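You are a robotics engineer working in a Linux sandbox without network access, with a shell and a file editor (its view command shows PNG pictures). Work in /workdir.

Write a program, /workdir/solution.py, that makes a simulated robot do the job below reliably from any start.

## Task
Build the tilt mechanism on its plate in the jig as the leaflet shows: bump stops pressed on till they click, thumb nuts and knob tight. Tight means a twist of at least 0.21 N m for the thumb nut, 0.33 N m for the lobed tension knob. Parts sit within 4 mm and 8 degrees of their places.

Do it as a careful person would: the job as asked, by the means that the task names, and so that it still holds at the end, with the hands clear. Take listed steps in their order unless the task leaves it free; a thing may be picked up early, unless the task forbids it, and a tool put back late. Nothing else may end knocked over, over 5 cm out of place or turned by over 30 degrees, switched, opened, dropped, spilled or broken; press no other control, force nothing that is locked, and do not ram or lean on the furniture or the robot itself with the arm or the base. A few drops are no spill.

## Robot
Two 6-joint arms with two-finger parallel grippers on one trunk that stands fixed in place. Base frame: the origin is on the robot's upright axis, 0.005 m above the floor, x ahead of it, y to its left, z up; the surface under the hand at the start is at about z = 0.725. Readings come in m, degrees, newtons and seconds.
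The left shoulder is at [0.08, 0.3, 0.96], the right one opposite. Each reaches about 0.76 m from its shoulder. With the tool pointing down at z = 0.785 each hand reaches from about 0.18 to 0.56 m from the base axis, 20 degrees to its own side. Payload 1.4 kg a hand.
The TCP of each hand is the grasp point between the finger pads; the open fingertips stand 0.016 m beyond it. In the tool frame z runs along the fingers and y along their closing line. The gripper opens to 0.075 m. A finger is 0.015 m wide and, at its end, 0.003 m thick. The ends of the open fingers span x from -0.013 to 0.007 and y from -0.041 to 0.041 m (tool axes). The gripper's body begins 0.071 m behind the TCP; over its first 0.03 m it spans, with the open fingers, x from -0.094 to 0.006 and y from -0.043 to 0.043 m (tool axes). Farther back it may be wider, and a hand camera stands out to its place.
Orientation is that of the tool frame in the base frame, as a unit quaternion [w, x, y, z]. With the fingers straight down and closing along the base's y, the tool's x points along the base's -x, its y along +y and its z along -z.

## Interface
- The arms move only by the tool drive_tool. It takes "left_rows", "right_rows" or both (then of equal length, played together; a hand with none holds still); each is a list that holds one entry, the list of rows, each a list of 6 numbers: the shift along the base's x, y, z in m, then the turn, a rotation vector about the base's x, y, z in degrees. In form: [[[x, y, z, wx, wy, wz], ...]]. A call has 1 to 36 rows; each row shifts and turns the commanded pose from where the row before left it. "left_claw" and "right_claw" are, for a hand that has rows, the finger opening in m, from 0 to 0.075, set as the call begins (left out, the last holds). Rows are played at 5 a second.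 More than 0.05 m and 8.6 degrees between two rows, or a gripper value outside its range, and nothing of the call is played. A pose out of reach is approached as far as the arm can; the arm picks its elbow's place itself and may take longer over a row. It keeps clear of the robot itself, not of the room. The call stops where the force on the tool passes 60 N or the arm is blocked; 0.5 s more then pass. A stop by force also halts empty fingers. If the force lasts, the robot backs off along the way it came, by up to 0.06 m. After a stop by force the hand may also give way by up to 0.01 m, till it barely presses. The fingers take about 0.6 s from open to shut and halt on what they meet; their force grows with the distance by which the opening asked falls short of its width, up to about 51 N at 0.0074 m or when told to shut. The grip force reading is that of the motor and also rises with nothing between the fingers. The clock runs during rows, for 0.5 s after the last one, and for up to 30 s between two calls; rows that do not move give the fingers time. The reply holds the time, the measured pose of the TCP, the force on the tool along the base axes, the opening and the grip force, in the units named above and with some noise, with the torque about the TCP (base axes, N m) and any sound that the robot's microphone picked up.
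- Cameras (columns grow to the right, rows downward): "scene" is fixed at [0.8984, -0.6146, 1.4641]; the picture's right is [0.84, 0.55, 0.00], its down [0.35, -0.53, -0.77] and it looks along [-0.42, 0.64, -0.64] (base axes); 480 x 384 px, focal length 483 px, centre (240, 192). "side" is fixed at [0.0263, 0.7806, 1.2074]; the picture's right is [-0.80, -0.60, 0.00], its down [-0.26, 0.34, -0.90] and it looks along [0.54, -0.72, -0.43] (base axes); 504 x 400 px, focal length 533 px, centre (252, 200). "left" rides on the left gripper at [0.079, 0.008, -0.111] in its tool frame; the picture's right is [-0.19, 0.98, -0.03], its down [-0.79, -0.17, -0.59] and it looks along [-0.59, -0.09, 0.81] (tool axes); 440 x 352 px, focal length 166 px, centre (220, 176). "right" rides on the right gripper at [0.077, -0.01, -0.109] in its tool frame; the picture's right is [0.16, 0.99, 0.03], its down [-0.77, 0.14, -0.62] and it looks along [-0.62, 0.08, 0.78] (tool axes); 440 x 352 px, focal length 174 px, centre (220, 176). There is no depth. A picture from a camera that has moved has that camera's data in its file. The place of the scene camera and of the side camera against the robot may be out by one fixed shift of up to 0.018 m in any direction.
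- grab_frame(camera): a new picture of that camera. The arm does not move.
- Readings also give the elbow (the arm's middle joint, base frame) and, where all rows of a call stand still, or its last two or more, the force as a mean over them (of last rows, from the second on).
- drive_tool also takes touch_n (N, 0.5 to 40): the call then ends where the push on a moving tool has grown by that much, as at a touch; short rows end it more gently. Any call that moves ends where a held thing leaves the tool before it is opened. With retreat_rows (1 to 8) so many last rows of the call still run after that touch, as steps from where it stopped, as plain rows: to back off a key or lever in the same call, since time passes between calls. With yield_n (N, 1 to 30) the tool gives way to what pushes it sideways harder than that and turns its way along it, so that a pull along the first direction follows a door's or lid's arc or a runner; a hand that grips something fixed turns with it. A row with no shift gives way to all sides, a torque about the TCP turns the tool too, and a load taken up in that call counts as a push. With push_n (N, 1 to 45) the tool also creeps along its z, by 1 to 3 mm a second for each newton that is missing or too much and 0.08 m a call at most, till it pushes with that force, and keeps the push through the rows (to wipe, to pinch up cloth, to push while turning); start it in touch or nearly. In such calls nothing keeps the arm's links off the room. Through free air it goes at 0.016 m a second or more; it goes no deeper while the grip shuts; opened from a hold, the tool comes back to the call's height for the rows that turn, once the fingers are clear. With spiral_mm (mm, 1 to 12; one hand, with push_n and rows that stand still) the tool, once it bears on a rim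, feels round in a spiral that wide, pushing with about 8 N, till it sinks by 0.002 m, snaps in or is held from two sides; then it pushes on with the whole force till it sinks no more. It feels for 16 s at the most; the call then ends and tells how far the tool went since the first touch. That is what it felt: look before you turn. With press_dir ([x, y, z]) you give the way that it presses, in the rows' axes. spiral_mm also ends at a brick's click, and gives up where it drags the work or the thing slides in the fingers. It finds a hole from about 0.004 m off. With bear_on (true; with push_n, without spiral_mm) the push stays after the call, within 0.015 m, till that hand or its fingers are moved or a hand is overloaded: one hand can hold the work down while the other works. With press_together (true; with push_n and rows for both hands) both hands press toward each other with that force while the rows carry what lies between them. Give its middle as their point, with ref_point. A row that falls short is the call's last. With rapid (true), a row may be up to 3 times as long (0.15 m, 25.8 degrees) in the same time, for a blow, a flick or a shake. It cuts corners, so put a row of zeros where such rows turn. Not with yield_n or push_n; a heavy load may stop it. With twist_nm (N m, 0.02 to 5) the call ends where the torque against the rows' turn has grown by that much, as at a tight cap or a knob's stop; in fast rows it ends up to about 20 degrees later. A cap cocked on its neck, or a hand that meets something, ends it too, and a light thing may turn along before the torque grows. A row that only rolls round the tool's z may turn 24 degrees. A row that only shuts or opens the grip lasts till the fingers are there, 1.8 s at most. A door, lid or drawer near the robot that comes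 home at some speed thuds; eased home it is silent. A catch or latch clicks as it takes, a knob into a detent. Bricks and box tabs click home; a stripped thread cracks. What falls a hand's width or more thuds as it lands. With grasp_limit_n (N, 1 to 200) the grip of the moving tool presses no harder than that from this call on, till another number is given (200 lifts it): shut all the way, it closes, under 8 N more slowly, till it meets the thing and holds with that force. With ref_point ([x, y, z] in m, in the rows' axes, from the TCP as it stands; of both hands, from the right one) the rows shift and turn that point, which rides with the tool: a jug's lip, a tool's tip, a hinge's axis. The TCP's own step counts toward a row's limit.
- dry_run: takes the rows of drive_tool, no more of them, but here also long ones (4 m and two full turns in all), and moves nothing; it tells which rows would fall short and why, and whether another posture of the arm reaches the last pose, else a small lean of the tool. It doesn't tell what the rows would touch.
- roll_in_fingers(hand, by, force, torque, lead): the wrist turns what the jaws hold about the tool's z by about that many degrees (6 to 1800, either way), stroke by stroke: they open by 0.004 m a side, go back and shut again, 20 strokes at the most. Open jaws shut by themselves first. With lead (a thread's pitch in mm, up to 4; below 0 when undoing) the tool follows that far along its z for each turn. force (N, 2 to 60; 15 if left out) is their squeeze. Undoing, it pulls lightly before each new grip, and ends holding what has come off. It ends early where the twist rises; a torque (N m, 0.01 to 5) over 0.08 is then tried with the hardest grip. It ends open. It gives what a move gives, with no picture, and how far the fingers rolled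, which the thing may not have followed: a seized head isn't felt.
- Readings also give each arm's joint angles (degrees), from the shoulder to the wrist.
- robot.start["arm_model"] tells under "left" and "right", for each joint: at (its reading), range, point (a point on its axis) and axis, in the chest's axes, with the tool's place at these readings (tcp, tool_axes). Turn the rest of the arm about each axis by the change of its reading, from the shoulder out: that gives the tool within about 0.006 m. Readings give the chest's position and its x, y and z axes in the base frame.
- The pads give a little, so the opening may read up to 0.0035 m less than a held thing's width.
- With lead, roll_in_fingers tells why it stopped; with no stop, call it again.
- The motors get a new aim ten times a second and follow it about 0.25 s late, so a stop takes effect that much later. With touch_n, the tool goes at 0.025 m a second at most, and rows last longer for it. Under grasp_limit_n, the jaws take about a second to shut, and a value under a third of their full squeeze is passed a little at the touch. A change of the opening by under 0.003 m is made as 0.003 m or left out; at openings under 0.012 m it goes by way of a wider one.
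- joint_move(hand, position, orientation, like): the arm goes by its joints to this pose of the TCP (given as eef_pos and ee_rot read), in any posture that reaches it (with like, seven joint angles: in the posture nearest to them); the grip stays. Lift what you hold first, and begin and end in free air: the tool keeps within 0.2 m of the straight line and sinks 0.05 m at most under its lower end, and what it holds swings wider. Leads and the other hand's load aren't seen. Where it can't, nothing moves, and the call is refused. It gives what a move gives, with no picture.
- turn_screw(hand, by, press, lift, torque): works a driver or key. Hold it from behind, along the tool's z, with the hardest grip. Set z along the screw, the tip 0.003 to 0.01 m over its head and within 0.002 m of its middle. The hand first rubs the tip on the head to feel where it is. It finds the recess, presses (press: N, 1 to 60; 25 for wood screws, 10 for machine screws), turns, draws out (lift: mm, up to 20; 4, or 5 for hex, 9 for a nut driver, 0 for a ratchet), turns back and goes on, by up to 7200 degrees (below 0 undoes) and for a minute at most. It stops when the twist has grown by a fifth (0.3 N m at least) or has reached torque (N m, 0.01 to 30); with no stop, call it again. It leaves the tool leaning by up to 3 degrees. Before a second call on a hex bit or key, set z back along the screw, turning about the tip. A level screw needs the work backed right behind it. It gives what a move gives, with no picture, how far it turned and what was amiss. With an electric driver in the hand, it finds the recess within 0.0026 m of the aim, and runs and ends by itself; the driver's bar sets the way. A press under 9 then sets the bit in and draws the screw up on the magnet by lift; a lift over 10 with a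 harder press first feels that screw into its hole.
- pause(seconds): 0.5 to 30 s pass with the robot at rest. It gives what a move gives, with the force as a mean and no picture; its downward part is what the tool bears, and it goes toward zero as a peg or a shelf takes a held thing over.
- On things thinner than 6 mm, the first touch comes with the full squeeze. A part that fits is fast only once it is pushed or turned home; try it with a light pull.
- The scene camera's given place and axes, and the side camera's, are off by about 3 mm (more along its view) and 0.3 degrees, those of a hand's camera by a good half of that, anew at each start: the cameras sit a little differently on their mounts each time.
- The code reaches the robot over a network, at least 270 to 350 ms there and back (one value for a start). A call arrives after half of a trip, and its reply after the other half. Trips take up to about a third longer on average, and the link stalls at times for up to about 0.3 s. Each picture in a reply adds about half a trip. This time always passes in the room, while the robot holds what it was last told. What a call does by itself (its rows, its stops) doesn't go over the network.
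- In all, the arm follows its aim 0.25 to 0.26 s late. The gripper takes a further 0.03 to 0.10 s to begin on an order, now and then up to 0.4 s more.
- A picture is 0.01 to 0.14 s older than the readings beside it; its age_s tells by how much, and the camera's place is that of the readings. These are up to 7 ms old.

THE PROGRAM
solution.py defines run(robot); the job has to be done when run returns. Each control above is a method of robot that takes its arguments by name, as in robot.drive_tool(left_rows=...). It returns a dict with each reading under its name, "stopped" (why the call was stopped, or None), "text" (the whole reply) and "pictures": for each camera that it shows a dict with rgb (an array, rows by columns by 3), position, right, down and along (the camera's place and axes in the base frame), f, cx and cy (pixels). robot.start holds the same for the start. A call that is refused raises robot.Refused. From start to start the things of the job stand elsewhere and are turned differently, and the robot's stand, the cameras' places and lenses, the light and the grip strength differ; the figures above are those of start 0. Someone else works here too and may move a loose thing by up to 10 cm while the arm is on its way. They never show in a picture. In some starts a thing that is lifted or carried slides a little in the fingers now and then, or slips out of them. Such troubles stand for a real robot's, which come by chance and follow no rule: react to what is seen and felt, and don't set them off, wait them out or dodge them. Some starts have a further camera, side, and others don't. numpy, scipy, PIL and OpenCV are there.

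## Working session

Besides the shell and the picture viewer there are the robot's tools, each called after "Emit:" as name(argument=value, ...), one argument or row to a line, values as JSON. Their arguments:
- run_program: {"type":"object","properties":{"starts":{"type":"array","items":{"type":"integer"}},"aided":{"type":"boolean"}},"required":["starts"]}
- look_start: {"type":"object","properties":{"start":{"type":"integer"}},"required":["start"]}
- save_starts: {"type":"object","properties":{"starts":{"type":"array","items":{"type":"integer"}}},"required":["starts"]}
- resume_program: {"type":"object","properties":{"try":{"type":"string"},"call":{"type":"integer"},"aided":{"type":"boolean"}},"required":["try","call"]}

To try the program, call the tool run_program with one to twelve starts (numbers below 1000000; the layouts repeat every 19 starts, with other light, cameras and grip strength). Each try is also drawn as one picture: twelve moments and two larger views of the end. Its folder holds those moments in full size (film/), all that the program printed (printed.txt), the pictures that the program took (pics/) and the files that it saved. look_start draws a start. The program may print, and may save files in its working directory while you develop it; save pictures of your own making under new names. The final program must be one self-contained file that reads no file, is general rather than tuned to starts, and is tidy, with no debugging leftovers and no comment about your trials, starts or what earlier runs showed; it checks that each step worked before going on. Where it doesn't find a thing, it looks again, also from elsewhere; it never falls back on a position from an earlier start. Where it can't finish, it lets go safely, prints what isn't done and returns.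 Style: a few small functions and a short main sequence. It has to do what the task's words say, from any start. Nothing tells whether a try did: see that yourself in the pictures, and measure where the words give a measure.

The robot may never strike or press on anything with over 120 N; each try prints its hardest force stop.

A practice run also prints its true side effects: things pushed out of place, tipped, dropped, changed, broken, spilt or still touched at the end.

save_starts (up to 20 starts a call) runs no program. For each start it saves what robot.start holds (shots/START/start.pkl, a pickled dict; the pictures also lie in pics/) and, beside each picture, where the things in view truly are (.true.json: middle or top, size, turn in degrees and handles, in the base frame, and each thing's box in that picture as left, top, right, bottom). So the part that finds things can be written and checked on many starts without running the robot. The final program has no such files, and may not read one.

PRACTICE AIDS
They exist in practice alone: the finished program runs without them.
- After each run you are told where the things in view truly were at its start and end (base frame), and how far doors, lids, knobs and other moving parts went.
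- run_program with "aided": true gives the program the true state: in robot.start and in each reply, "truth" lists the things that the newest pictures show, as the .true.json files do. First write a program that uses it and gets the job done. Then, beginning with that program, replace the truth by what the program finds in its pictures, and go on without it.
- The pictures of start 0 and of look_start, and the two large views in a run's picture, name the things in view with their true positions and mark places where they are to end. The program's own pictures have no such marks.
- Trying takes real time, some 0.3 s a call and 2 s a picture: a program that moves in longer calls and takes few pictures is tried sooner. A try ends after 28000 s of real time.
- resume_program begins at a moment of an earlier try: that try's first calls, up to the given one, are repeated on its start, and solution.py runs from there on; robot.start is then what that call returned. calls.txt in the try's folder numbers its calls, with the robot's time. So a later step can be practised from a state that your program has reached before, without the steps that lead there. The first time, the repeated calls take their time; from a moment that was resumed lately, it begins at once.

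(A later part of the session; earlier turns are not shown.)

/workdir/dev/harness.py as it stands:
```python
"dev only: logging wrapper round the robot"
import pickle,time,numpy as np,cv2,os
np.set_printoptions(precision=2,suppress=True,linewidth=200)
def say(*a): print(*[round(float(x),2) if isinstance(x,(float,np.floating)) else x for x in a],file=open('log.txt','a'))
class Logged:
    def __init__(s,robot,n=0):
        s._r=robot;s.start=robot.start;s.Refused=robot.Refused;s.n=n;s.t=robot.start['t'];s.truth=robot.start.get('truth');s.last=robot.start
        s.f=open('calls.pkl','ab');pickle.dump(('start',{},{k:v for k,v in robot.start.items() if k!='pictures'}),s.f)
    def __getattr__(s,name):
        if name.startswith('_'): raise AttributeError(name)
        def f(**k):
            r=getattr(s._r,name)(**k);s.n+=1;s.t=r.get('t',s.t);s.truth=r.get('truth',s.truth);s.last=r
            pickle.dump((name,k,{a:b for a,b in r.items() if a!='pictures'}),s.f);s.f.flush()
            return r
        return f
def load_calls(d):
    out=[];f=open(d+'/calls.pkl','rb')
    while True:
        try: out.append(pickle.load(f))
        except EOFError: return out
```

```bash
cd /workdir && cat src/j_*.py src/k_*.py src/l_*.py; cat dev/exp.py dev/dry.py dev/main_013.py dev/ed.py
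```

```text
from i_bench import *
# ---------------------------------------------------------------- taking and putting down

STUD_HANDLE = Kind("long stud", MIRROR, 0, Shape([drum(8, 0, 99)]), [(None, 62 * Z, 8)], SPINS, [SPINS[:1]])


def feel_hold(bench, hand, lifted=True):
    """Look how the part sits in the fingers; it can slide between the pads, once lifted most of all downward."""
    if hand.gap < 3:
        raise Failed(f"the {hand.part.kind.name} has slipped out")
    view, tool, kind = bench.look(hand).without([LONG_STUD_SOLID]), hand.pose, hand.part.kind
    start, down = tool @ hand.hold, np.r_[-tool[2, :3], 0, 0, 0]
    slides = np.array([x * tool[:3, 0] - z * Z for x in (0, -2, 2, -4, 4) for z in (0, -2, 2, 3.5, 5, 6.5, 8)])
    scores = edge_scores(kind.shape, start[None], slides, [view])[0]
    if scores.max() > scores[0] + 0.15:
        start = shift(slides[scores.argmax()]) @ start
    steps = np.r_[np.diag([0.4, 0.2, 0.3, 0.5, 1.5, 0.5]), [1.5 * down if lifted else np.r_[np.cross(down[:3], Y), 0, 0, 0]]]
    pad = tool @ shift(PAD)
    spread = step_between(start, np.array([pad @ nudge(step) @ inv(pad) @ start for step in steps]))
    hand.hold = inv(tool) @ fit_shape(kind.shape, start, [view], spread.T @ spread)[0]


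def find_under(bench, hand, part):
    """Look for a part under the hand, where it is thought to lie; returns the view."""
    before, view = copy(part), bench.look(hand)
    part.score, part.pose = locate(part, [view])
    if part.score < part.kind.sure_score / 2:
        bench.lose(part)
        bench.ghosts.append(before)
        raise Failed(f"the {part.kind.name} is not where it was")
    if norm(part.middle - before.middle) > 6 or norm(turn_of(part.pose @ inv(before.pose))) > 9:
        raise Failed(f"the {part.kind.name} lies otherwise than thought")
    return view


def take(bench, way, part):
    """Find a part under the hand, take it the planned way and lift it a little."""
    hand, kind, before = way.hand, part.kind, copy(part)
    gap = opening(hand, bench.ground(part), way.grasp, way.width)
    bench.travel(hand, raised(way.grasp, HOVER), gap)
    view = find_under(bench, hand, part)
    grasp = shift((part.middle - before.middle) * [1, 1, 0]) @ way.grasp
    hand.move(raised(grasp, 25), raised(grasp, 6))
    part.pose = kind.nearest_twin(settle(kind, part.pose, [view, bench.look(hand)])[1], before.pose)
    hand.home_in(shift((part.middle - before.middle) * [1, 1, 0]) @ way.grasp, 1.2)
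    hand.go(rest=4, gap=0)
    if not (-9.5 if kind is STOP else -5.5) < hand.gap - way.width < 2.5:
        hand.go(rest=2, gap=gap)
        raise Failed(f"the {kind.name} is not between the fingers")
    hand.part, hand.hold = part, centred(inv(hand.pose) @ part.pose, way.hold, kind)
    feel_hold(bench, hand, lifted=False)
    hand.droop_doubt = 2
    hand.move(raised(hand.pose, 25), speed=50)


def centred(hold, planned, kind):
    """The hold once the pads have drawn the part to their middle and squared it up."""
    pad = carry(inv(planned), PAD)
    line = hold[:3, :3] @ planned[1, :3]
    if kind.round and abs(planned[1, 2]) < 0.5:
        line = unit(Y - hold[1, 2] * hold[:3, 2])
    square = turn(np.degrees(np.cross(line * np.sign(line[1]), Y)))
    at = carry(hold, pad)
    return shift(at * [1, 0, 1]) @ square @ shift(-at) @ hold


def let_go(hand, width):
    """Ease off, open the fingers and rise from the part."""
    if hand.part:
        hand.part.pose, hand.part = hand.pose @ hand.hold, None
    tool = hand.pose
    hand.go(raised(tool, -1), speed=40)
    hand.go(rest=2, gap=width + 8)
    hand.droop_doubt = 2
    hand.land(raised(tool, 25), speed=40)
    hand.go(raised(tool, HOVER), gap=width + 24)


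def set_aside(bench, way):
    """Put the held part down on its spot."""
    hand, part = way.hand, way.hand.part
    bench.travel(hand, raised(way.goal @ inv(hand.hold), 15))
    feel_hold(bench, hand)
    tool = way.goal @ inv(hand.hold)
    hand.home_in(raised(tool, 4), 2)
    hand.go(raised(tool, -2.5), speed=15)
    let_go(hand, way.width)
    rests = np.array([part.kind.nearest_twin(rest, part.pose) for rest in part.rests])
    part.pose = rests[likeness_of(rests, part.pose).argmax()]
    part.score, part.pose = locate(part, [bench.look(hand)])


def put_back(bench, way):
    """Free the hand of a part that could not be fitted; one that has slipped out is to be looked for."""
    hand = way.hand
    if hand.gap > 3 and bench.cross(hand, raised(way.grasp, 15), exact=True):
        hand.go(raised(way.grasp, -1), speed=15)
    else:
        bench.lose(hand.part)
    let_go(hand, way.width)


def slide_jig(bench, *targets):
    """Take the jig by its cover or long stud and slide it to each of these poses in the base frame; only the cover can turn it."""
    belief = bench.belief
    covers = [part for part in bench.parts if part.kind is COVER and part.fitted]
    ways = all_picks(bench.hands, bench.ground(*covers), (covers + [Part(STUD_HANDLE, shift([*LONG_STUD, 0]))])[0])
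    way = cheapest(way._replace(cost=way.cost + strain(way.hand, belief.to_jig(np.array(targets)) @ way.grasp).sum()) for way in ways)
    hand = way.hand
    if not hand:
        raise Failed("the jig can't be reached")
    bench.travel(hand, raised(way.grasp, 50), way.width + 24)
    bench.look(hand)
    hand.home_in(way.grasp, 1.5)
    hand.go(rest=3, gap=0)
    for target in targets:
        for _ in range(9):
            step, before = step_between(np.eye(4), belief.to_jig(target)) * [1, 1, 0, 0, 0, len(covers)], hand.pose
            if norm(step[:3]) < 5:
                break
            lead = place_of(belief.tool(hand.side, hand.aim) - before) + unit(step[:3]) * min(norm(step[:3]), 50)
            goal = stepped(before, np.r_[lead, step[3:].clip(-6, 6)])
            hand.go(shift(place_of(goal)) @ turn(Z, turn_of(goal @ inv(way.grasp))[2]) @ shift(-place_of(way.grasp)) @ way.grasp, speed=30, rest=2)
            belief.mean[[0, 1, 3]] += step_between(belief.to_base(before), belief.to_base(hand.pose))[[0, 1, 5]]
            belief.doubt_jig(5)
            bench.look(hand)
        hand.go(hand.pose, speed=60)
    let_go(hand, way.width + 16)
    belief.doubt_jig(3)
    bench.look(hand)
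from j_work import *
# ---------------------------------------------------------------- fitting

PECKS = plan_points(np.arange(-4, 4.1, 0.5), np.arange(-4, 4.1, 0.5), 0).reshape(-1, 3)


def height_over(hand, goal):
    return (hand.pose @ hand.hold)[2, 3] - goal[2, 3]


def pecks(bench, hand, goal, rim):
    """Set the held part on the rim of its seat again and again, each time where the way in is most likely to be."""
    odds = 1 / (2 + np.sum(PECKS ** 2, 1)) ** 2
    for attempt in range(12):
        if attempt % 3 == 0 or hand.gap < 3:
            feel_hold(bench, hand)
        tool = shift(PECKS[odds.argmax()]) @ goal @ inv(hand.hold)
        hand.home_in(raised(tool, rim + 3))
        hand.land(raised(tool, rim - 5))
        odds *= 1 - 0.8 * np.exp(-np.sum((PECKS - place_of(hand.pose @ hand.hold - goal))[:, :2] ** 2, 1) / 1.2)
        yield tool
        hand.go(raised(tool, rim + 7), speed=50)
    raise Failed(f"the {hand.part.kind.name} does not go on")


def sinks(hand, goal, height, force):
    """Whether the held part is below this height over its goal, if need be after a push."""
    if height_over(hand, goal) > height:
        hand.press(force)
    return height_over(hand, goal) < height


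def slide_on(bench, hand, seat, goal):
    """Get the held part over the rim of its seat and down to its goal."""
    for tool in pecks(bench, hand, goal, seat.rim):
        if sinks(hand, goal, seat.rim - 2.5, seat.force):
            if seat.kind is COVER:
                return lower_cover(bench, hand, seat)
            hand.land(raised(tool, -4), speed=30)
            if sinks(hand, goal, 2, seat.force):
                return None


def lower_cover(bench, hand, seat):
    """Swing the cover round the long stud till its other holes find their studs."""
    hand.land(raised(seat.pose @ inv(hand.hold), 20), speed=30)
    feel_hold(bench, hand)
    for angle in (0, 0.6, -0.6, 0, 1.2, -1.2, 1.8, -1.8):
        tool = shift([*LONG_STUD, 0]) @ turn(Z, angle) @ inv(shift([*LONG_STUD, 0])) @ seat.pose @ inv(hand.hold)
        hand.land(raised(tool, 18), speed=30)
        hand.land(raised(tool, 5))
        if sinks(hand, seat.pose, 9, seat.force):
            hand.land(raised(tool, -5), speed=30)
            if sinks(hand, seat.pose, 2, seat.force):
                return
    raise Failed("the cover does not go over the studs")


def click_home(bench, hand, seat):
    """Press a bump stop with the shut fingertips, harder and harder, till it clicks."""
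    top = raised(hand.pose, 0) @ shift(carry(inv(hand.pose), carry(seat.pose, 21 * Z)) - 16.5 * Z)
    hand.move(raised(top, 25), gap=0)
    hand.home_in(raised(top, 4))
    hand.land(raised(top, -4))
    for force in (20, 30, 40, 48):
        if "snap" not in hand.heard:
            hand.press(force)
    hand.go(raised(top, HOVER), speed=60)


def twist(hand, tools, force=0):
    """Turn the tool through these poses while it presses down; returns the torque that holds it back in the end."""
    path = paced(np.array([hand.aim] + [hand.belief.reading(hand.side, tool) for tool in tools]), 60)
    hand.follow(path, force * np.array([pressing(hand.side, row) for row in joint_angles(hand.side, np.array(path))]))
    return (joint_angles(hand.side, hand.order) - joint_angles(hand.side, hand.reading))[5] / GIVE[5]


def start_thread(bench, hand, seat, goal, tools):
    """Set the held nut or knob on its stud and turn it till it holds against a light pull."""
    for tool in pecks(bench, hand, goal, seat.rim):
        hand.press(seat.force)
        arc = tools @ inv(tools[0]) @ raised(tool, height_over(hand, goal) - 1.5)
        twist(hand, arc, 3)
        hand.land(arc[-1])
        low = height_over(hand, goal)
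        hand.land(raised(arc[-1], 11), speed=25)
        if height_over(hand, goal) < low + 4:
            return hand.go(raised(arc[-1], 1.5), speed=30)
        twist(hand, raised(arc[::-1], 11))


def tighten(bench, hand, seat, tools):
    """Turn a nut or knob down its thread, stroke by stroke, till it is tight."""
    width = seat.kind.size[0]
    for _ in range(40):
        hand.go(rest=2, gap=width + 11)
        twist(hand, tools[::-1])
        hand.home_in(tools[0], 2)
        hand.go(rest=3, gap=0)
        if _ % 3 == 0:
            bench.look(hand)
        for piece in np.array_split(tools[1:], len(tools) // 6):
            if twist(hand, piece) > 1.3 * TORQUES[seat.kind] + 0.08:
                return
    raise Failed(f"the {seat.kind.name} does not get tight")


def insert(bench, way, seat):
    """Put the held part on its seat and make it fast."""
    hand, part, goal = way.hand, way.hand.part, way.goal
    if part.kind in TORQUES:
        tools = stroke(hand, bench.ground(part), seat)
        tools = tools[:(len(tools) - 1) // 10 * 10 + 1] if part.kind is KNOB else tools
        goal = seat.pose @ turn(Z, heading_of((tools[0] @ hand.hold)[:3, 0]))
    bench.travel(hand, raised(goal @ inv(hand.hold), seat.rim + 12))
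    hand.heard = ""
    if part.kind in TORQUES:
        start_thread(bench, hand, seat, goal, tools)
        hand.part, part.pose = None, goal
        tighten(bench, hand, seat, tools)
    else:
        slide_on(bench, hand, seat, goal)
        for force in (15, 22) * (part.kind is STOP):
            if "snap" not in hand.heard:
                hand.press(force)
        feel_hold(bench, hand)
    let_go(hand, way.width)
    if part.kind is STOP and "snap" not in hand.heard:
        click_home(bench, hand, seat)
    part.fitted, part.pose = True, goal
    part.score, part.seen = settle(part.kind, goal, [bench.look(hand)], LEANING)
from k_fit import *
# ---------------------------------------------------------------- the job

STUD_HANDLE = Kind("long stud", MIRROR, 0, Shape([drum(8, 0, 99)]), [(None, 62 * Z, 8)], SPINS, [SPINS[:1]])


def move_part(bench, part, seat=None):
    """Make one move with a part, toward its seat or just to where it can stand; tells whether that worked."""
    way, last = plan(bench.hands, bench.ground(part), part, seat)
    if not way.hand:
        return False
    try:
        take(bench, way, part)
        if last and seat:
            insert(bench, way, seat)
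        else:
            set_aside(bench, way)
        return True
    except Failed:
        if way.hand.part:
            put_back(bench, way, part)
        return False


def put_back(bench, way, part):
    """Free the hand of a part that could not be fitted; one that has slipped out is to be looked for."""
    hand = way.hand
    if hand.gap > 3 and bench.cross(hand, raised(way.grasp, 15), exact=True):
        hand.go(raised(way.grasp, -1), speed=15)
    else:
        bench.parts.remove(part)
    let_go(hand, way.width)
    part.failures.append(way.grasp)


def in_lane(part):
    """Whether a part lies on the table between the jig and the robot."""
    return part.middle[0] < -120 and abs(part.middle[1]) < 500


def clear_lane(bench):
    """Stand up what would roll when the jig is pulled, and lift onto the jig what lies in its way."""
    for part in sorted(bench.parts, key=lambda part: abs(part.pose[2, 2]) < 0.5):
        for _ in range(6):
            if part in bench.parts and (in_lane(part) or part.kind.round and 20 < tilt_of(part.pose) < 160):
                move_part(bench, part)


def clear_seat(bench, seat):
    """Move loose parts that stand in the way of a seat."""
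    room = carry(seat.pose, seat.kind.shape.points)[:, :2]
    for part in list(bench.parts) * 3:
        if part in bench.parts and not part.fitted and part.kind is not seat.kind:
            if norm(carry(part.pose, part.kind.shape.points)[:, None, :2] - room, axis=-1).min() < 8:
                move_part(bench, part)


def fit(bench, seat):
    """Get a part onto its seat, in as many moves as it takes."""
    for _ in range(10):
        clear_seat(bench, seat)
        loose = [part for part in bench.parts if part.kind is seat.kind and not part.fitted]
        if not loose:
            bench.survey()
            continue
        part = min(loose, key=lambda part: norm(part.middle - place_of(seat.pose)))
        move_part(bench, part, seat)
        if part.fitted:
            return part, step_between(part.pose, part.seen)
    raise Failed(f"a {seat.kind.name} could not be fitted")


def draw_jig_near(bench):
    """Pull the jig to where the hands can work upright on it, then ease it off what it has pushed along."""
    clear_lane(bench)
    slide_jig(bench, Part(STUD_HANDLE, shift([*LONG_STUD, 0])), [(372, 0)] * any(map(in_lane, bench.parts)) + [(398, 0)])
    bench.ghosts = []


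def return_jig(bench):
    covers = [part for part in bench.parts if part.kind is COVER and part.fitted]
    slide_jig(bench, (covers + [Part(STUD_HANDLE, shift([*LONG_STUD, 0]))])[0], [place_of(bench.home)[:2]])
"dev only: tracing, checkpoints"
import os;os.environ['OMP_NUM_THREADS']=os.environ['OPENBLAS_NUM_THREADS']='1'
import sys,glob,time,copyreg,functools,traceback,resource;sys.path[:0]=['/workdir/src','/workdir/dev']
import importlib
MODS=[importlib.import_module(os.path.basename(f)[:-3]) for f in sorted(glob.glob('/workdir/src/*.py'))]
globals().update({k:v for k,v in vars(MODS[-1]).items() if not k.startswith('__')})
from harness import *
cv2.setNumThreads(1)
BYNAME={k.name:k for k in vars(MODS[-1]).values() if isinstance(k,Kind)}
def kind_named(n): return BYNAME[n]
copyreg.pickle(Kind,lambda k:(kind_named,(k.name,)))
G=dict(robot=None,bench=None,depth=0,stack=[])
def short(x):
    if isinstance(x,Part): return '%s%s t%.0f h%.0f s%.2f'%(x.kind.name.split()[-1],x.middle.round(1),tilt_of(x.pose),heading_of(x.pose[:3,2 if 20<tilt_of(x.pose)<160 else 0]),x.score)
    if isinstance(x,Way): return 'Way(none)' if not x.hand else 'Way(%s c%.1f w%.0f at%s lean%.0f hd%.0f%s)'%(x.hand.side,x.cost,x.width,place_of(x.grasp).round(),lean_of(x.grasp)*-np.sign(x.grasp[2,0]+1e-9),heading_of(x.grasp[:3,1])-90,'' if x.goal is None else ' ->%s t%.0f'%(place_of(x.goal).round(),tilt_of(x.goal)))
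    if isinstance(x,Seat): return 'Seat(%s %s)'%(x.kind.name,place_of(x.pose))
    if isinstance(x,Kind): return x.name
    if isinstance(x,Hand): return x.side
    if isinstance(x,np.ndarray): return '%s t%.1f'%(place_of(x).round(1),tilt_of(x)) if x.shape==(4,4) else str(x.round(2)) if x.size<8 else ''
    if isinstance(x,(float,np.floating)): return '%.2f'%x
    if isinstance(x,(tuple,list)): return '('+' '.join(map(short,x))+')' if len(x)<5 else ''
    return '' if isinstance(x,(Bench,View,Ground,Search)) else str(x)
def log(*a): say('%4d %5.0f '%(G['robot'].n,G['robot'].t)+' '*G['depth']+' '.join(map(short,a)))
def wrap(f,name,entry=True):
    @functools.wraps(f)
    def g(*a,**k):
        if entry: log('>',name,*a)
        G['depth']+=1;G['stack'].append(name)
        try: r=f(*a,**k)
        except Failed as e: log('! FAILED',name,e);raise
        finally: G['depth']-=1;G['stack'].pop()
        if r is not None and not isinstance(r,View): log('<',name,r)
        return r
    return g
def patch(name,g):
    for m in MODS:
        if name in vars(m): setattr(m,name,g)
    globals()[name]=g
for n,f in list(vars(MODS[-1]).items()):
    if callable(f) and getattr(f,'__module__','')[:2] in('j_','k_','l_') and not isinstance(f,type) and type(f).__name__=='function' and n not in('centred','in_lane','height_over','run','pecks','sinks','clear_seat','twist','feel_hold','find_under'): patch(n,wrap(f,n))
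for n in('plan','locate','twist','feel_hold','find_under'): patch(n,wrap(globals()[n],n,False))
_look=Hand.look
def look(h,*a,**k):
    v=_look(h,*a,**k);B=G['bench']
    pickle.dump(dict(n=h.robot.n,side=h.side,pose=v.pose,tool=h.pose,gap=h.gap,agree=v.agree,jig=h.belief.mean[:5].copy(),tag='/'.join(G['stack']),miss=v.miss,t=h.robot.t,
                     truth=h.robot.last.get('truth'),pic=dict(f=v.focal,cx=v.centre[0]+.5,cy=v.centre[1]+.5,rgb=cv2.imencode('.png',v.pixels)[1]),part=h.part and h.part.kind.name,hold=h.hold,parts=[(p.kind.name,p.pose,p.fitted) for p in B.parts] if B else []),open('views.pkl','ab'))
    if 'survey' not in G['stack']: log('look',v.agree,v.miss)
    return v
Hand.look=look
_follow=Hand.follow
def follow(h,path,lead=0,gap=None,**k):
    goal=h.belief.tool(h.side,path[-1]);who=sys._getframe(1)
    name=who.f_code.co_name+('%g'%who.f_locals['force'] if who.f_code.co_name=='press' else '')
    try: return _follow(h,path,lead,gap,**k)
    finally:
        if 'survey' not in G['stack'] or h.reply['stopped']:
            log(h.side[0],name,'%dr'%len(path),place_of(h.pose).round(1),'err',step_between(goal,h.pose).round(1),'F',h.read('force').round(),'gap %.1f'%h.gap,
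                *(['Tz %.2f'%h.read('ft_torque')[2]] if name=='twist' else []),
                *(['part',h.pose@h.hold] if h.part else []),k or '',(h.reply['stopped'] or '')[:150],*[l for l in h.reply['text'].split('\n') if not l.startswith(('left','right','stops so','t:','chest','truth','stopped'))])
Hand.follow=follow
_survey=wrap(Bench.survey,'survey')
def survey(B,*a):
    _survey(B,*a);log('jig',B.belief.mean[:5])
    for p in B.parts:
        if not p.fitted: log('  found',p)
Bench.survey=survey
def which(): return int(os.getcwd().split('start')[-1])
def checkpoint(B,tag,**more):
    r=G['robot']
    for h in B.hands: h.robot=None;h.outlines={}
    pickle.dump((B,r.n,more),open('ck_%s.pkl'%tag,'wb'))
    for h in B.hands: h.robot=r
    log('== checkpoint',tag,'cpu %.0f rss %d'%(time.process_time(),resource.getrusage(resource.RUSAGE_SELF).ru_maxrss/1000))
def begin(robot,ck=None):
    n=0
    if ck: B,n,more=pickle.load(open('/workdir/runs/'+ck+'.pkl','rb'))
    G['robot']=r=Logged(robot,n)
    if ck:
        for h in B.hands: h.robot=r
    else: B=Bench(r)
    G['bench']=B
    return B
class TimeUp(BaseException): pass
def limit(seconds):
    t0=os.path.getmtime('calls.pkl');f=Hand.follow
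    def stop(*a,**k):
        if os.path.getmtime('calls.pkl')-t0>seconds: raise TimeUp()
        return take_(*a,**k)
    take_=Hand.take;Hand.take=stop
"a kinematic stand-in for the robot to catch crashes and refused rows before a real run"
import sys,pickle,os;sys.path[:0]=['/workdir/src','/workdir/dev','/workdir']
from i_bench import *
class Dry:
    class Refused(Exception): pass
    def __init__(s,i):
        s.start=pickle.load(open(f'/workdir/shots/{i}/start.pkl','rb'));s.T={};s.M={};s.g={};s.t=0
        for h in('left','right'):
            w,x,y,z=s.start[h+'_ee_rot'];T=shift(1e3*np.array(s.start[h+'_eef_pos']));T[:3,:3]=Rotation.from_quat([x,y,z,w]).as_matrix();s.T[h]=T;s.M[h]=inv(T)@camera_pose(s.start['pictures'][h]);s.g[h]=.075
    def reply(s):
        r=dict(s.start,t=s.t,stopped=None,text='')
        for h,T in s.T.items(): r[h+'_eef_pos']=place_of(T)/1e3;r[h+'_ee_rot']=np.roll(Rotation.from_matrix(T[:3,:3]).as_quat(),1);r[h+'_gripper_width']=s.g[h]
        return r
    def drive_tool(s,**k):
        for h in s.T:
            for r in k.get(h+'_rows',[[]])[0]:
                r=np.array(r);assert norm(r[:3])<=.05 and norm(r[3:])<=8.6,r
                s.T[h]=stepped(s.T[h],r*[1e3,1e3,1e3,1,1,1]);s.t+=.2;q=joint_angles(h,s.T[h])
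                if np.minimum(q-JOINT_LOW,JOINT_HIGH-q).min()<-2: print('limit',h,q.round(),place_of(s.T[h]).round())
            s.g[h]=k.get(h+'_claw',s.g[h]) or getattr(s,'w',0)
        s.t+=.85;return s.reply()
    def dry_run(s,**k): return dict(text="")
    def pause(s,seconds): s.t+=seconds;return s.reply()
    def grab_frame(s,camera):
        p=dict(s.start['pictures'][camera]);s.t+=.5
        if camera in s.T:
            C=s.T[camera]@s.M[camera];p.update(position=place_of(C)/1e3,right=C[:3,0],down=C[:3,1],along=C[:3,2],rgb=p['rgb']*0+128)
        return {'pictures':{camera:p}}
if __name__=='__main__':
    d=f'/workdir/tmp/dry_start{sys.argv[1]}';i=int(sys.argv[1])%19;os.system(f'rm -rf {d};mkdir -p {d}');os.chdir(d)
    import solution,exp
    D=[pickle.load(open(f'/workdir/tmp/parts_{t}.pkl','rb'))[i] for t in('survey','survey2')]
    def search(B,views):
        j,L=D[int(B.belief.mean[0]<450)]
        if B.belief.mean[0]>450: B.belief.mean[:5]=j
        for n,p in L:
            k=exp.BYNAME[n]
            if sum(q.kind is k for q in B.parts)<sum(s.kind is k for s in SEATS): B.parts.append(Part(k,p))
    Bench.search=search;loc=exp.locate;tk=exp.take;R=Dry(i)
    exp.patch('locate',lambda p,v,*a:(loc(p,v,*a),(.6,p.pose))[1]);st=exp.settle;exp.patch('settle',lambda k,p,v,*a:(st(k,p,v,*a),(.6,p))[1])
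    def take(B,way,part):
        R.w=way.width*B.belief.size/1e3;return tk(B,way,part)
    exp.patch('take',take);solution.take=take
    pk=exp.pecks;tw=exp.twist;cnt=[0]
    def pecks(*a): yield next(pk(*a))
    def twist(*a): cnt[0]+=1;return tw(*a)+(cnt[0]%17==0)
    exp.patch('pecks',pecks);exp.patch('twist',twist)
    solution.run(R)
import sys;sys.path.insert(0,'/workdir/dev')
from exp import *
def run(robot):
    B=begin(robot);limit(2300)
    try:
        B.survey();checkpoint(B,'survey')
        draw_jig_near(B)
        B.survey();checkpoint(B,'pulled')
        for i,seat in enumerate(SEATS):
            if which()>=19 and i<7: continue
            fit(B,seat);checkpoint(B,'s%d'%i)
        return_jig(B)
        for h in B.hands: B.park(h)
    except BaseException: say(traceback.format_exc())
def sub(f,a,b,cnt=1):
    f='/workdir/'+f;s=open(f).read();assert a in s,(f,a);open(f,'w').write(s.replace(a,b,cnt))
def between(f,a,b,new):
    f='/workdir/'+f;s=open(f).read();i=s.index(a);j=s.index(b,i) if b else len(s);open(f,'w').write(s[:i]+new+s[j:])
```

```bash
cd /workdir && ls runs | tr '\n' ' '; cat dev/sm dev/lg dev/tw dev/harness.py; dev/sm 013
```

```text
003_start0 004_start0 005_start0 005_start13 005_start16 005_start3 005_start7 005_start9 006_start3 007_start0 007_start1 007_start3 008_start2 008_start4 008_start5 009_start1 009_start2 009_start5 009_start6 010_start0 010_start10 010_start13 010_start14 010_start16 010_start18 010_start3 010_start4 010_start5 010_start7 010_start8 010_start9 011_start0 011_start1 011_start10 011_start18 011_start4 011_start5 011_start7 012_start0 012_start1 012_start2 012_start3 012_start4 012_start5 013_start0 013_start10 013_start18 013_start21 013_start25 013_start27 013_start3 013_start30 013_start4 013_start7 014_start7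 #!/usr/bin/env python3
"summary of runs: sm 013 [starts]"
import sys,glob,re
for d in sorted(glob.glob(f'/workdir/runs/{sys.argv[1]}_*'),key=lambda d:int(re.findall(r'start(\d+)',d)[0])):
    if sys.argv[2:] and re.findall(r'start(\d+)',d)[0] not in sys.argv[2:]: continue
    o=[];last=None;L=open(d+'/log.txt').read().strip().split('\n')
    for l in L:
        w=l.split()
        if 'checkpoint' in l and w[0].isdigit(): o.append(f'{w[4]}@{w[0]}');cpu=' '.join(w[5:])
        elif 'FAILED' in l and (w[0],w[5:])!=last: o.append(f'[{w[0]} '+' '.join(w[6:])+']');last=w[0],w[5:]
        elif '> survey' in l: o.append('S')
        elif '> set_aside' in l: o.append('a')
        elif 'Way(none)' in l and o[-1:]!=['NONE']: o.append('NONE')
        elif 'left the tool' in l: o.append(f'SLIP@{w[0]}')
        elif 'thud' in l or 'crack' in l: o.append(f'{w[-1].upper()}@{w[0]}')
    print(d.split('/')[-1],' '.join(o),'|',cpu,'|',L[-1][:100],'\n')
#!/bin/bash
# lg run from to : compact log
awk -v a=$2 -v b=$3 '$1>=a && $1<=b' /workdir/runs/$1/log.txt | grep -v -E "> feel_hold|in_lane|checkp${4:+|$4}" | sed -E 's/ +/ /g; s/\[ /[/g; s/-0\. /0 /g; s/([0-9])\. /\1 /g; s/\.\]/]/g; s/ \]/]/g' | cut -c1-${W:-190}
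#!/usr/bin/env python3
import sys,re
for d in sys.argv[1:]:
    on=False
    for l in open(f'/workdir/runs/{d}/log.txt'):
        w=l.replace('[',' ').replace(']',' ').split()
        if len(w)<5: continue
        if '> start_thread' in l: print('\n',d,w[0],' '.join(w[4:10]),end=': ');on=1
        if not on: continue
        if '> tighten' in l: on=2;print('\n    T',end=' ')
        if on==1 and 'part' in w and w[3][:4] in('land','twis','pres'): i=w.index('part');print(w[3][0],','.join(w[i+1:i+4]),end='; ')
        if on==2 and w[3]=='twist' and w[2]!='<': z=w[7];op=float(w[w.index('gap')+1])
        if on==2 and w[2:4]==['<','twist']: print('|z%s'%z if float(w[4])<.1 and op>27 and op<38 or op>50 else '%d'%(100*float(w[4])),end=' ')
        if '< fit' in l: print('=>',l[l.index('s0'):].strip());on=0
"dev only: logging wrapper round the robot"
import pickle,time,numpy as np,cv2,os
np.set_printoptions(precision=2,suppress=True,linewidth=200)
def say(*a): print(*[round(float(x),2) if isinstance(x,(float,np.floating)) else x for x in a],file=open('log.txt','a'))
class Logged:
    def __init__(s,robot,n=0):
        s._r=robot;s.start=robot.start;s.Refused=robot.Refused;s.n=n;s.t=robot.start['t'];s.truth=robot.start.get('truth');s.last=robot.start
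        s.f=open('calls.pkl','ab');pickle.dump(('start',{},{k:v for k,v in robot.start.items() if k!='pictures'}),s.f)
    def __getattr__(s,name):
        if name.startswith('_'): raise AttributeError(name)
        def f(**k):
            r=getattr(s._r,name)(**k);s.n+=1;s.t=r.get('t',s.t);s.truth=r.get('truth',s.truth);s.last=r
            pickle.dump((name,k,{a:b for a,b in r.items() if a!='pictures'}),s.f);s.f.flush()
            return r
        return f
def load_calls(d):
    out=[];f=open(d+'/calls.pkl','rb')
    while True:
        try: out.append(pickle.load(f))
        except EOFError: return out
013_start0 S survey@54 [56 thumb nut is not where it was] a a a [112 bump stop is not where it was] [115 small spring lies otherwise than thought] a S pulled@206 [208 bump stop lies otherwise than thought] NONE [208 bump stop could not be fitted] | cpu 59 rss 296 | a_geometry.Failed: a bump stop could not be fitted 

013_start3 S survey@54 a a a a S pulled@198 s0@222 s1@249 s2@278 a s3@320 s4@342 s5@365 a s6@404 s7@426 s8@449 s9@476 s10@497 s11@523 s12@571 s13@669 | cpu 76 rss 278 | exp.TimeUp 

013_start4 S survey@54 a a a a a S pulled@210 s0@241 s1@263 s2@286 s3@308 s4@330 s5@413 a [517 height lever rod does not go on] s6@614 s7@634 s8@657 | cpu 87 rss 295 | exp.TimeUp 

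013_start7 S survey@54 a a a a a a [162 bump stop lies otherwise than thought] NONE S pulled@245 s0@279 a s1@329 s2@350 a s3@424 s4@445 NONE [445 small spring could not be fitted] | cpu 80 rss 279 | a_geometry.Failed: a small spring could not be fitted 

013_start10 S survey@54 a a a a a S pulled@213 s0@235 s1@256 s2@279 a a a a a a a a a a [457 saddle bush could not be fitted] | cpu 64 rss 292 | a_geometry.Failed: a saddle bush could not be fitted 

013_start18 S survey@54 a a a a a a NONE S pulled@246 s0@303 s1@330 s2@363 s3@387 s4@408 s5@430 s6@452 s7@496 s8@526 s9@554 [557 spacer sleeve is not where it was] S NONE [610 spacer sleeve could not be fitted] | cpu 81 rss 274 | a_geometry.Failed: a spacer sleeve could not be fitted 

013_start21 S survey@54 a a [96 bump stop is not between the fingers] [105 bump stop is not between the fingers] [113 bump stop is not between the fingers] [122 bump stop is not between the fingers] [130 bump stop is not between the fingers] [139 bump stop is not between the fingers] [149 bump stop is not between the fingers] [157 bump stop is not between the fingers] [160 bump stop lies otherwise than thought] [167 bump stop is not between the fingers] [175 bump stop is not between the fingers] [183 bump stop is not between the fingers] NONE S pulled@262 s7@289 s8@311 s9@333 s10@362 s11@389 a s12@532 | cpu 89 rss 282 | exp.TimeUp 

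013_start25 S survey@54 a [82 bump stop is not between the fingers] [92 bump stop is not between the fingers] [100 bump stop is not between the fingers] [108 bump stop is not between the fingers] [118 bump stop is not between the fingers] [126 bump stop is not between the fingers] [136 bump stop is not between the fingers] [146 bump stop is not between the fingers] [155 bump stop is not between the fingers] [164 bump stop is not between the fingers] [174 bump stop is not between the fingers] [182 bump stop is not between the fingers] S pulled@262 s7@282 s8@312 s9@362 s10@391 s11@417 s12@524 | cpu 77 rss 281 | exp.TimeUp 

013_start27 S survey@54 a [81 bump stop is not between the fingers] [91 bump stop is not between the fingers] NONE S pulled@167 s7@187 s8@209 s9@290 s10@315 s11@342 s12@408 s13@459 | cpu 73 rss 289 | exp.TimeUp 

013_start30 S survey@54 a a a NONE S pulled@179 s7@200 s8@221 s9@243 s10@270 S S S S S S S S S S [800 mechanism cover could not be fitted] | cpu 65 rss 271 | a_geometry.Failed: a mechanism cover could not be fitted 
```

```bash
cd /workdir && dev/lg 013_start3 198 280
```

```text
 198 367 jig [399.54 2.43 738.9 5.89 0.98]
 198 367 found rod[26.9 354 19.1] t1 h-0 s0.53
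 198 367 found pin[-39.5 296.1 18.9] t2 h-0 s0.38
 198 367 found cover[1.9 -265.1 27.1] t0 h-180 s0.76
 198 367 found knob[80.9 -341.5 16.6] t1 h42 s0.71
 198 367 found disc[90.6 -234.6 10.3] t1 h-0 s0.83
 198 367 found spring[166.4 -161.3 20.9] t3 h-18 s0.61
 198 367 found stop[-92 160.8 10.7] t0 h-4 s0.78
 198 367 found stop[-96.2 -244.9 10.6] t1 h4 s0.75
 198 367 found nut[-92.5 -154.4 6.2] t1 h2 s0.83
 198 367 found nut[-113.5 -35.7 6.4] t2 h-1 s0.80
 198 367 found nut[-28 -384.7 6.2] t3 h-4 s0.79
 198 367 found nut[-92.7 -380.3 6.5] t1 h1 s0.76
 198 367 found spring[165.9 321.4 7.4] t0 h4 s0.33
 198 367 found bush[-115.4 117.1 10.6] t1 h77 s0.60
 198 367 found bush[-37 194.8 10.9] t1 h111 s0.53
 198 367 found sleeve[125 143.3 15.1] t0 h-2 s0.73
 198 367 found sleeve[123.5 50.9 15.2] t1 h2 s0.71
 198 367 found sleeve[36.6 205.3 15.4] t0 h1 s0.71
 198 367 found sleeve[157 263 15.5] t1 h6 s0.65
 198 367 > fit Seat(bump stop [30 -32 4])
 198 367 > move_part stop[-92 160.8 10.7] t0 h-4 s0.78 Seat(bump stop [30 -32 4])
 198 367 < plan (Way(right c0.4 w16 at[-92 161 19] lean-0 hd-48 ->[30 -32 4] t0) True)
 198 367 > take Way(right c0.4 w16 at[-92 161 19] lean-0 hd-48 ->[30 -32 4] t0) stop[-92 160.8 10.7] t0 h-4 s0.78
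 199 390 r glide 19r [-92.1 159.8 56.8] err [-0.1 -1 -2.4 0.1 -0.1 0] F [-3 -6 1] gap 39.8 
 200 390 look 99 [-1.41 -0.16 0.13 -0.11 -0.03 0.06]
 200 390 < locate (0.59 [-92.6 160.7 0.1] t0.2)
 201 394 r glide 10r [-91.3 160.9 27.5] err [1.4 0.3 2.3 0.2 0.1 0.2] F [-1 -1 -1] gap 39.8 
 202 394 look 107 [-0.21 0.14 -0.22 -0.03 0.05 0.08]
 203 397 r glide 7r [-90.4 160.8 19.4] err [2.1 0.1 0.2 0.1 0.1 0] F [1 2 -0] gap 39.8 
 204 399 r glide 7r [-91.3 160.2 21.7] err [1.2 -0.5 2.5 0 0 -0.4] F [4 8 -1] gap 39.8 
 205 401 r glide 7r [-90.8 162 22.2] err [1.6 1.3 3 0.2 -0.2 0.1] F [-3 -6 1] gap 39.8 
 206 403 r go 5r [-91.4 162.3 22.8] err [0.9 1.6 3.5 0.1 -0.1 0.1] F [0 0 0] gap 12.7 
 207 403 look 131 [-0.32 0.7 0.38 -0.06 0.07 -0.01]
 207 403 < feel_hold (0.52 0.71 [-0.13 0 0.06 -0.01 -0.26 0])
 208 406 r glide 11r [-92.1 162 46.7] err [-0.3 -0.3 -1.1 0 0.1 0] F [-5 -10 1] gap 12.7 part [-91.8 161.6 23.9] t0.1 
 208 406 > insert Way(right c0.4 w16 at[-92 161 19] lean-0 hd-48 ->[30 -32 4] t0) Seat(bump stop [30 -32 4])
 209 412 r glide 21r [30 -31.1 49.5] err [0.6 0.9 0.6 0 -0.3 0] F [1 1 0] gap 12.7 part [30.7 -31.1 26.6] t0.3 
 209 412 > slide_on right Seat(bump stop [30 -32 4]) [30 -32 4] t0.0
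 210 412 look 160 [0.17 0.71 0.09 -0.09 0.06 0.03]
 210 412 < feel_hold (0.01 0.42 [0.04 0.04 0.46 -0.03 -0.03 0])
 211 414 r glide 7r [28.7 -32.6 38.5] err [-0.7 -0.6 -1.8 -0.2 0.3 0.1] F [-2 -2 -0] gap 12.7 part [29.2 -32.7 15.2] t0.3 
 212 417 r glide 7r [30.7 -32.8 43.2] err [1.3 -0.8 2.9 -0.1 -0.3 -0.1] F [5 4 -1] gap 12.7 part [31.4 -32.8 19.9] t0.3 
 213 419 r glide 7r [32 -31.5 43.9] err [2.6 0.6 3.6 0 -0.3 -0.1] F [0 0 0] gap 12.7 part [32.7 -31.4 20.6] t0.3 
 214 422 r land 9r [29.8 -32.9 32.5] err [0.3 -0.9 0.1 0.1 -0.3 -0.1] F [5 2 0] gap 14.9 part [30.5 -32.8 9.1] t0.3 
 215 424 r land 6r [29.5 -31.1 27.6] err [0 0.9 4.3 0.1 -0.2 -0.2] F [-8 -6 2] gap 14.9 part [30.1 -31 4.3] t0.2 
 216 428 r press15 15r [29.3 -31 26.6] err [-0.2 1.1 3.3 0.3 -0.3 -0.3] F [-4 -4 -1] gap 14.9 part [30 -30.8 3.3] t0.4 heard: snap
 217 428 look 134 [0.3 -0.41 0.21 -0.08 0.04 -0.18]
 217 428 < feel_hold (0.14 0.30 [0.19 -0.07 -0.41 -0.01 0.86 0.01])
 217 428 > let_go right 16
 218 429 r go 1r [29.7 -32.1 26.7] err [0.1 -0.3 1 0.1 0 0] F [-3 -1 0] gap 14.9 
 219 431 r go 3r [29.7 -31.7 26.8] err [0.2 0 1.1 0.1 0 -0.1] F [-2 -1 -0] gap 24.1 
 220 434 r land 9r [28.5 -32.4 47.5] err [-1.1 -0.6 -4.2 -0.2 0.2 -0.1] F [0 0 1] gap 24.1 
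 221 434 r go 1r [28.8 -34.4 62.4] err [-0.7 -2.6 -4.3 0 0.3 -0.1] F [6 5 -2] gap 40.4 
 222 434 look 159 [-0.71 1.63 -0.33 -0.11 0.07 0.17]
 222 434 < move_part True
 222 434 < fit (stop[30 -32 14.5] t0 h45 s0.38 [-0.38 -0.03 0.26 -0.34 3.21 0.88])
 222 434 > fit Seat(bump stop [-30 -32 4])
 222 434 > move_part stop[-96.2 -244.9 10.6] t1 h4 s0.75 Seat(bump stop [-30 -32 4])
 222 434 < plan (Way(right c0.8 w16 at[-96 -246 19] lean-8 hd-96 ->[-30 -32 4] t0) True)
 222 434 > take Way(right c0.8 w16 at[-96 -246 19] lean-8 hd-96 ->[-30 -32 4] t0) stop[-96.2 -244.9 10.6] t1 h4 s0.75
 223 436 r cross 1r [27.5 -33.1 71.9] err [-1 -3.2 -4.2 0 0.3 -0.1] F [-1 0 -1] gap 40.4 
 224 442 r glide 22r [-96.9 -247.5 59] err [-0.6 -1.4 -0.1 0 -0.1 -0.1] F [-1 0 0] gap 40.4 
 225 442 look 58 [-1.03 -0.5 0.13 -0.03 -0.03 -0.02]
 225 442 < locate (0.63 [-96 -245.2 -0.1] t0.2)
 226 445 r glide 10r [-96.8 -245.5 23.8] err [-0.6 0.8 -1.2 0.2 0.2 -0.1] F [-4 0 2] gap 40.4 
 227 445 look 39 [-0.69 0.1 0.25 -0.01 -0.07 0.04]
 228 448 r glide 7r [-95.7 -246 20.6] err [0.6 0.3 1.5 0.1 -0.1 0.1] F [0 0 -0] gap 40.3 
 229 450 r go 5r [-95.2 -246.5 20.4] err [1.1 -0.2 1.4 0.1 -0.1 0.1] F [0 0 -0] gap 12.7 
 230 450 look 32 [-0.34 -0.17 0.04 0 -0.01 0.03]
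 230 450 < feel_hold (0.50 0.65 [0.02 0.03 -0.01 -0.06 0.24 -0.01])
 231 454 r glide 11r [-96.2 -246.3 45] err [-0.7 0.2 -0.4 0 0.2 0.1] F [-1 0 0] gap 12.7 part [-96 -245.1 24.7] t0.2 
 231 454 > insert Way(right c0.8 w16 at[-96 -246 19] lean-8 hd-96 ->[-30 -32 4] t0) Seat(bump stop [-30 -32 4])
 233 464 r glide 43r [-32 -31.5 45.8] err [-1.3 -0.4 -0.5 0.4 -0.1 0] F [-1 -1 -0] gap 14.8 part [-31.2 -32.2 25.5] t0.5 
 233 464 > slide_on right Seat(bump stop [-30 -32 4]) [-30 -32 4] t0.0
 234 464 look 133 [0.02 -0.1 -0.08 -0.02 0.12 -0.02]
 234 464 < feel_hold (0.42 0.64 [0.39 0.01 -0.03 0.02 1.42 0])
 235 467 r glide 7r [-30.9 -29.5 37] err [-0.3 1.7 -0.2 0.2 -0.2 0] F [0 0 0] gap 14.8 part [-30.2 -30.2 16.8] t0.3 
 236 469 r glide 7r [-30.1 -31.8 37.3] err [0.5 -0.5 0.1 0.1 0 -0.1] F [2 3 -2] gap 14.8 part [-29.5 -32.5 17.1] t0.1 
 237 472 r land 9r [-27.5 -29.6 34.2] err [3.1 1.6 5 0.2 -0.6 0.3] F [0 0 2] gap 14.8 part [-26.7 -30.4 14] t0.6 
 238 475 r press10 13r [-28 -29.3 34] err [2.6 1.9 4.8 0.1 -0.8 0.3] F [-1 -2 3] gap 14.8 part [-27.1 -30.1 13.8] t0.8 
 239 476 r go 3r [-31.6 -34.3 38] err [-0.9 -3.1 -3.2 -0.8 0 0.1] F [0 1 -1] gap 14.8 part [-30.9 -35.4 17.8] t0.8 
 240 479 r glide 7r [-29.9 -31.3 37.7] err [0.7 -0.1 0.5 0 0 0] F [3 4 -1] gap 14.8 part [-29.3 -32.1 17.5] t0.0 
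 241 481 r land 9r [-29.9 -32.4 28.3] err [0.7 -1.2 -0.9 -0.1 -0.2 0] F [-1 -2 -2] gap 14.8 part [-29.2 -33.2 8.1] t0.2 
 242 483 r land 6r [-29.2 -31.7 25.6] err [1.4 -0.5 5.3 -0.3 -0.5 -0.1] F [0 1 3] gap 14.8 part [-28.4 -32.6 5.4] t0.6 
 243 487 r press15 15r [-29.8 -32.3 24.2] err [0.8 -1.1 4 -0.4 -0.3 -0.2] F [0 1 3] gap 14.8 part [-29.1 -33.2 4] t0.5 heard: snap
 244 487 look 119 [-0.57 1.27 0.22 -0.04 0.06 0.2]
 244 487 < feel_hold (0.36 0.35 [0.06 0.01 -0.37 0.01 0.39 0])
 244 487 > let_go right 16
 245 489 r go 1r [-30.5 -31.4 24.7] err [0.2 -0.1 1.3 0 0 0] F [0 2 1] gap 14.8 
 246 490 r go 3r [-30.4 -31.5 24.6] err [0.2 -0.1 1.2 0 0 0] F [0 2 1] gap 23.9 
 247 493 r land 9r [-29.6 -31.4 48.1] err [1 0 -1.3 0 0.1 0.1] F [-2 -3 2] gap 23.9 
 248 494 r go 1r [-29.7 -32 61.8] err [0.9 -0.6 -2.6 -0.3 0.4 0] F [0 1 -0] gap 40.2 
 249 494 look 170 [0.28 0.03 -0.4 0 0.13 -0.12]
 249 494 < move_part True
 249 494 < fit (stop[-30 -32 14.5] t0 h-135 s0.55 [-0.26 -0.44 1.28 -0.52 1.16 -1.74])
 249 494 > fit Seat(saddle bush [30 4 4])
 249 494 > move_part bush[-115.4 117.1 10.6] t1 h77 s0.60 Seat(saddle bush [30 4 4])
 249 494 < plan (Way(left c0.1 w24 at[-115 118 24] lean4 hd-103 ->[30 4 4] t0) True)
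 249 494 > take Way(left c0.1 w24 at[-115 118 24] lean4 hd-103 ->[30 4 4] t0) bush[-115.4 117.1 10.6] t1 h77 s0.60
 250 502 r cross 29r [-175.2 -426.4 193.4] err [2.4 -1.7 -0.1 -0.2 0.5 0.4] F [-2 1 -1] gap 40.2 
 251 508 l glide 25r [-115.1 118.9 62.9] err [-0.1 1.3 -0.7 0 -0.2 0] F [0 3 0] gap 47.9 
 252 508 look 133 [-0.84 0.74 0.93 0.12 -0.13 0.12]
 252 508 < locate (0.49 [-115.2 117 0] t0.3)
 253 511 l glide 10r [-113.8 118.1 29.5] err [1 0.6 -0.1 -0.1 0.1 -0.1] F [0 -1 0] gap 47.9 
 254 511 look 105 [-1.12 -0.1 0.54 0.03 -0.05 -0.09]
 255 514 l glide 7r [-115.2 117.2 24] err [-0.1 0 0.5 -0.1 -0.1 0.1] F [1 -1 1] gap 47.9 
 256 516 l go 5r [-114.9 117.4 24.1] err [0.1 0.3 0.7 0.1 0.1 0.3] F [-1 1 1] gap 23.2 
 257 516 look 110 [-0.09 0.25 0.26 0.05 -0.03 0.06]
 257 516 < feel_hold (0.25 0.45 [-0.28 -0.14 0 0.03 -0.14 0.12])
 258 520 l glide 11r [-114 117.2 49.3] err [0.8 -0.5 0.1 -0.2 0 0] F [3 -2 0] gap 23.2 part [-115 115.9 24.9] t2.3 
 258 520 > insert Way(left c0.1 w24 at[-115 118 24] lean4 hd-103 ->[30 4 4] t0) Seat(saddle bush [30 4 4])
 259 525 l glide 23r [29 3.3 47.2] err [-0.3 -0.9 0.7 0.1 -0.1 0.1] F [-2 2 -0] gap 23.2 part [29.7 3.1 22.7] t0.1 
 259 525 > slide_on left Seat(saddle bush [30 4 4]) [30 4 4] t0.0
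 260 525 look 123 [0.02 1.05 0.43 0.02 0.05 -0.02]
 260 525 < feel_hold (0.55 0.58 [0.47 0.26 -0.69 -0.17 2.09 0.2])
 261 528 l glide 7r [28.7 2.8 36.3] err [-0.2 -1.1 -0.5 -0.1 0 0] F [-3 2 1] gap 23.0 part [29.8 2.8 12.5] t0.1 
 262 530 l glide 7r [28 3.3 38] err [-0.9 -0.6 1.2 0.1 0 0.1] F [1 0 -1] gap 23.0 part [29.1 3.4 14.2] t0.1 
 263 532 l glide 7r [28.4 3.5 36.3] err [-0.6 -0.4 -0.5 0.2 0.1 -0.2] F [-2 1 1] gap 23.0 part [29.4 3.7 12.5] t0.2 
 264 535 l land 9r [30.4 1.7 33.1] err [1.5 -2.3 4.4 -0.8 -0.4 0.1] F [2 0 3] gap 23.0 part [31.6 1.4 9.4] t0.8 
 265 539 l press14 15r [31.9 1.1 33.8] err [2.9 -2.8 5 -0.5 -0.8 -0.1] F [3 -2 1] gap 23.0 part [33.3 0.9 10] t1.0 
 266 540 l go 3r [28.3 5 37.6] err [-0.6 1.1 -3.2 0.2 0.1 0] F [6 -4 -1] gap 23.0 part [29.3 5.2 13.8] t0.2 
 267 542 l glide 7r [31.2 2.7 39.1] err [2.3 -1.2 2.3 0 -0.2 0.2] F [4 -5 -1] gap 23.0 part [32.3 2.8 15.3] t0.2 
 268 545 l glide 7r [27.2 5.4 34.8] err [-1.7 1.5 -2 0 0.1 0.1] F [2 -1 0] gap 23.0 part [28.3 5.5 11] t0.1 
 269 547 l glide 7r [29.9 3 37.5] err [1 -0.9 0.7 0.2 -0.2 -0.2] F [1 -1 0] gap 23.0 part [31.1 3.2 13.7] t0.2 
 270 550 l land 9r [29.2 3.9 31.9] err [0.3 -0.1 3.1 -0.2 -0.2 0.1] F [1 -1 1] gap 23.0 part [30.3 3.8 8.1] t0.2 
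 271 553 l press14 15r [28.6 3.5 29] err [-0.3 -0.4 0.2 -0.2 0.2 0] F [-1 1 -2] gap 23.0 part [29.6 3.5 5.2] t0.3 
 272 555 l land 4r [28.7 3.4 28.6] err [-0.3 -0.5 4.8 -0.3 0.1 0] F [3 -3 2] gap 23.0 part [29.7 3.3 4.8] t0.3 
 273 555 look 92 [-0.09 1.1 0.58 0.05 0.06 -0.01]
 273 555 < feel_hold (0.48 0.56 [0.56 -0.19 -0.06 -0.06 1.46 -0.14])
 273 555 > let_go left 24
 274 557 l go 1r [28.2 4.2 29.4] err [-0.3 -0.3 1.4 0 0 0] F [-1 1 -2] gap 23.0 
 275 558 l go 3r [28.2 4.3 29] err [-0.3 -0.1 1 0 0 0] F [-1 1 1] gap 32.1 
 276 561 l land 9r [28.9 4.3 54.5] err [0.4 -0.2 0.4 -0.2 0 0.2] F [1 -1 0] gap 32.1 
 277 562 l go 1r [26.6 6 63.1] err [-1.9 1.5 -6 0.2 0.5 0.1] F [0 -1 -1] gap 48.4 
 278 562 look 139 [-0.24 -0.2 -0.21 0.04 0.09 -0.15]
 278 562 < move_part True
 278 562 < fit (bush[30 4 15] t0 h180 s0.62 [-2.42 0.8 3.12 0.86 2.11 0.71])
 278 562 > fit Seat(saddle bush [-30 4 4])
 278 562 > move_part bush[-37 194.8 10.9] t1 h111 s0.53 Seat(saddle bush [-30 4 4])
 278 562 < plan (Way(left c0.3 w24 at[-37 195 24] lean-1 hd-69 ->[-95 10 0] t1) False)
 278 562 > take Way(left c0.3 w24 at[-37 195 24] lean-1 hd-69 ->[-95 10 0] t1) bush[-37 194.8 10.9] t1 h111 s0.53
 279 565 l cross 1r [26.2 5.3 66.3] err [-1.8 1.3 -4.9 0.1 0.4 0.1] F [0 -1 -1] gap 48.4 
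 280 570 l glide 18r [-36.3 194.3 65.1] err [0.8 -0.5 1.2 -0.1 -0.2 0] F [0 0 0] gap 48.4 
```

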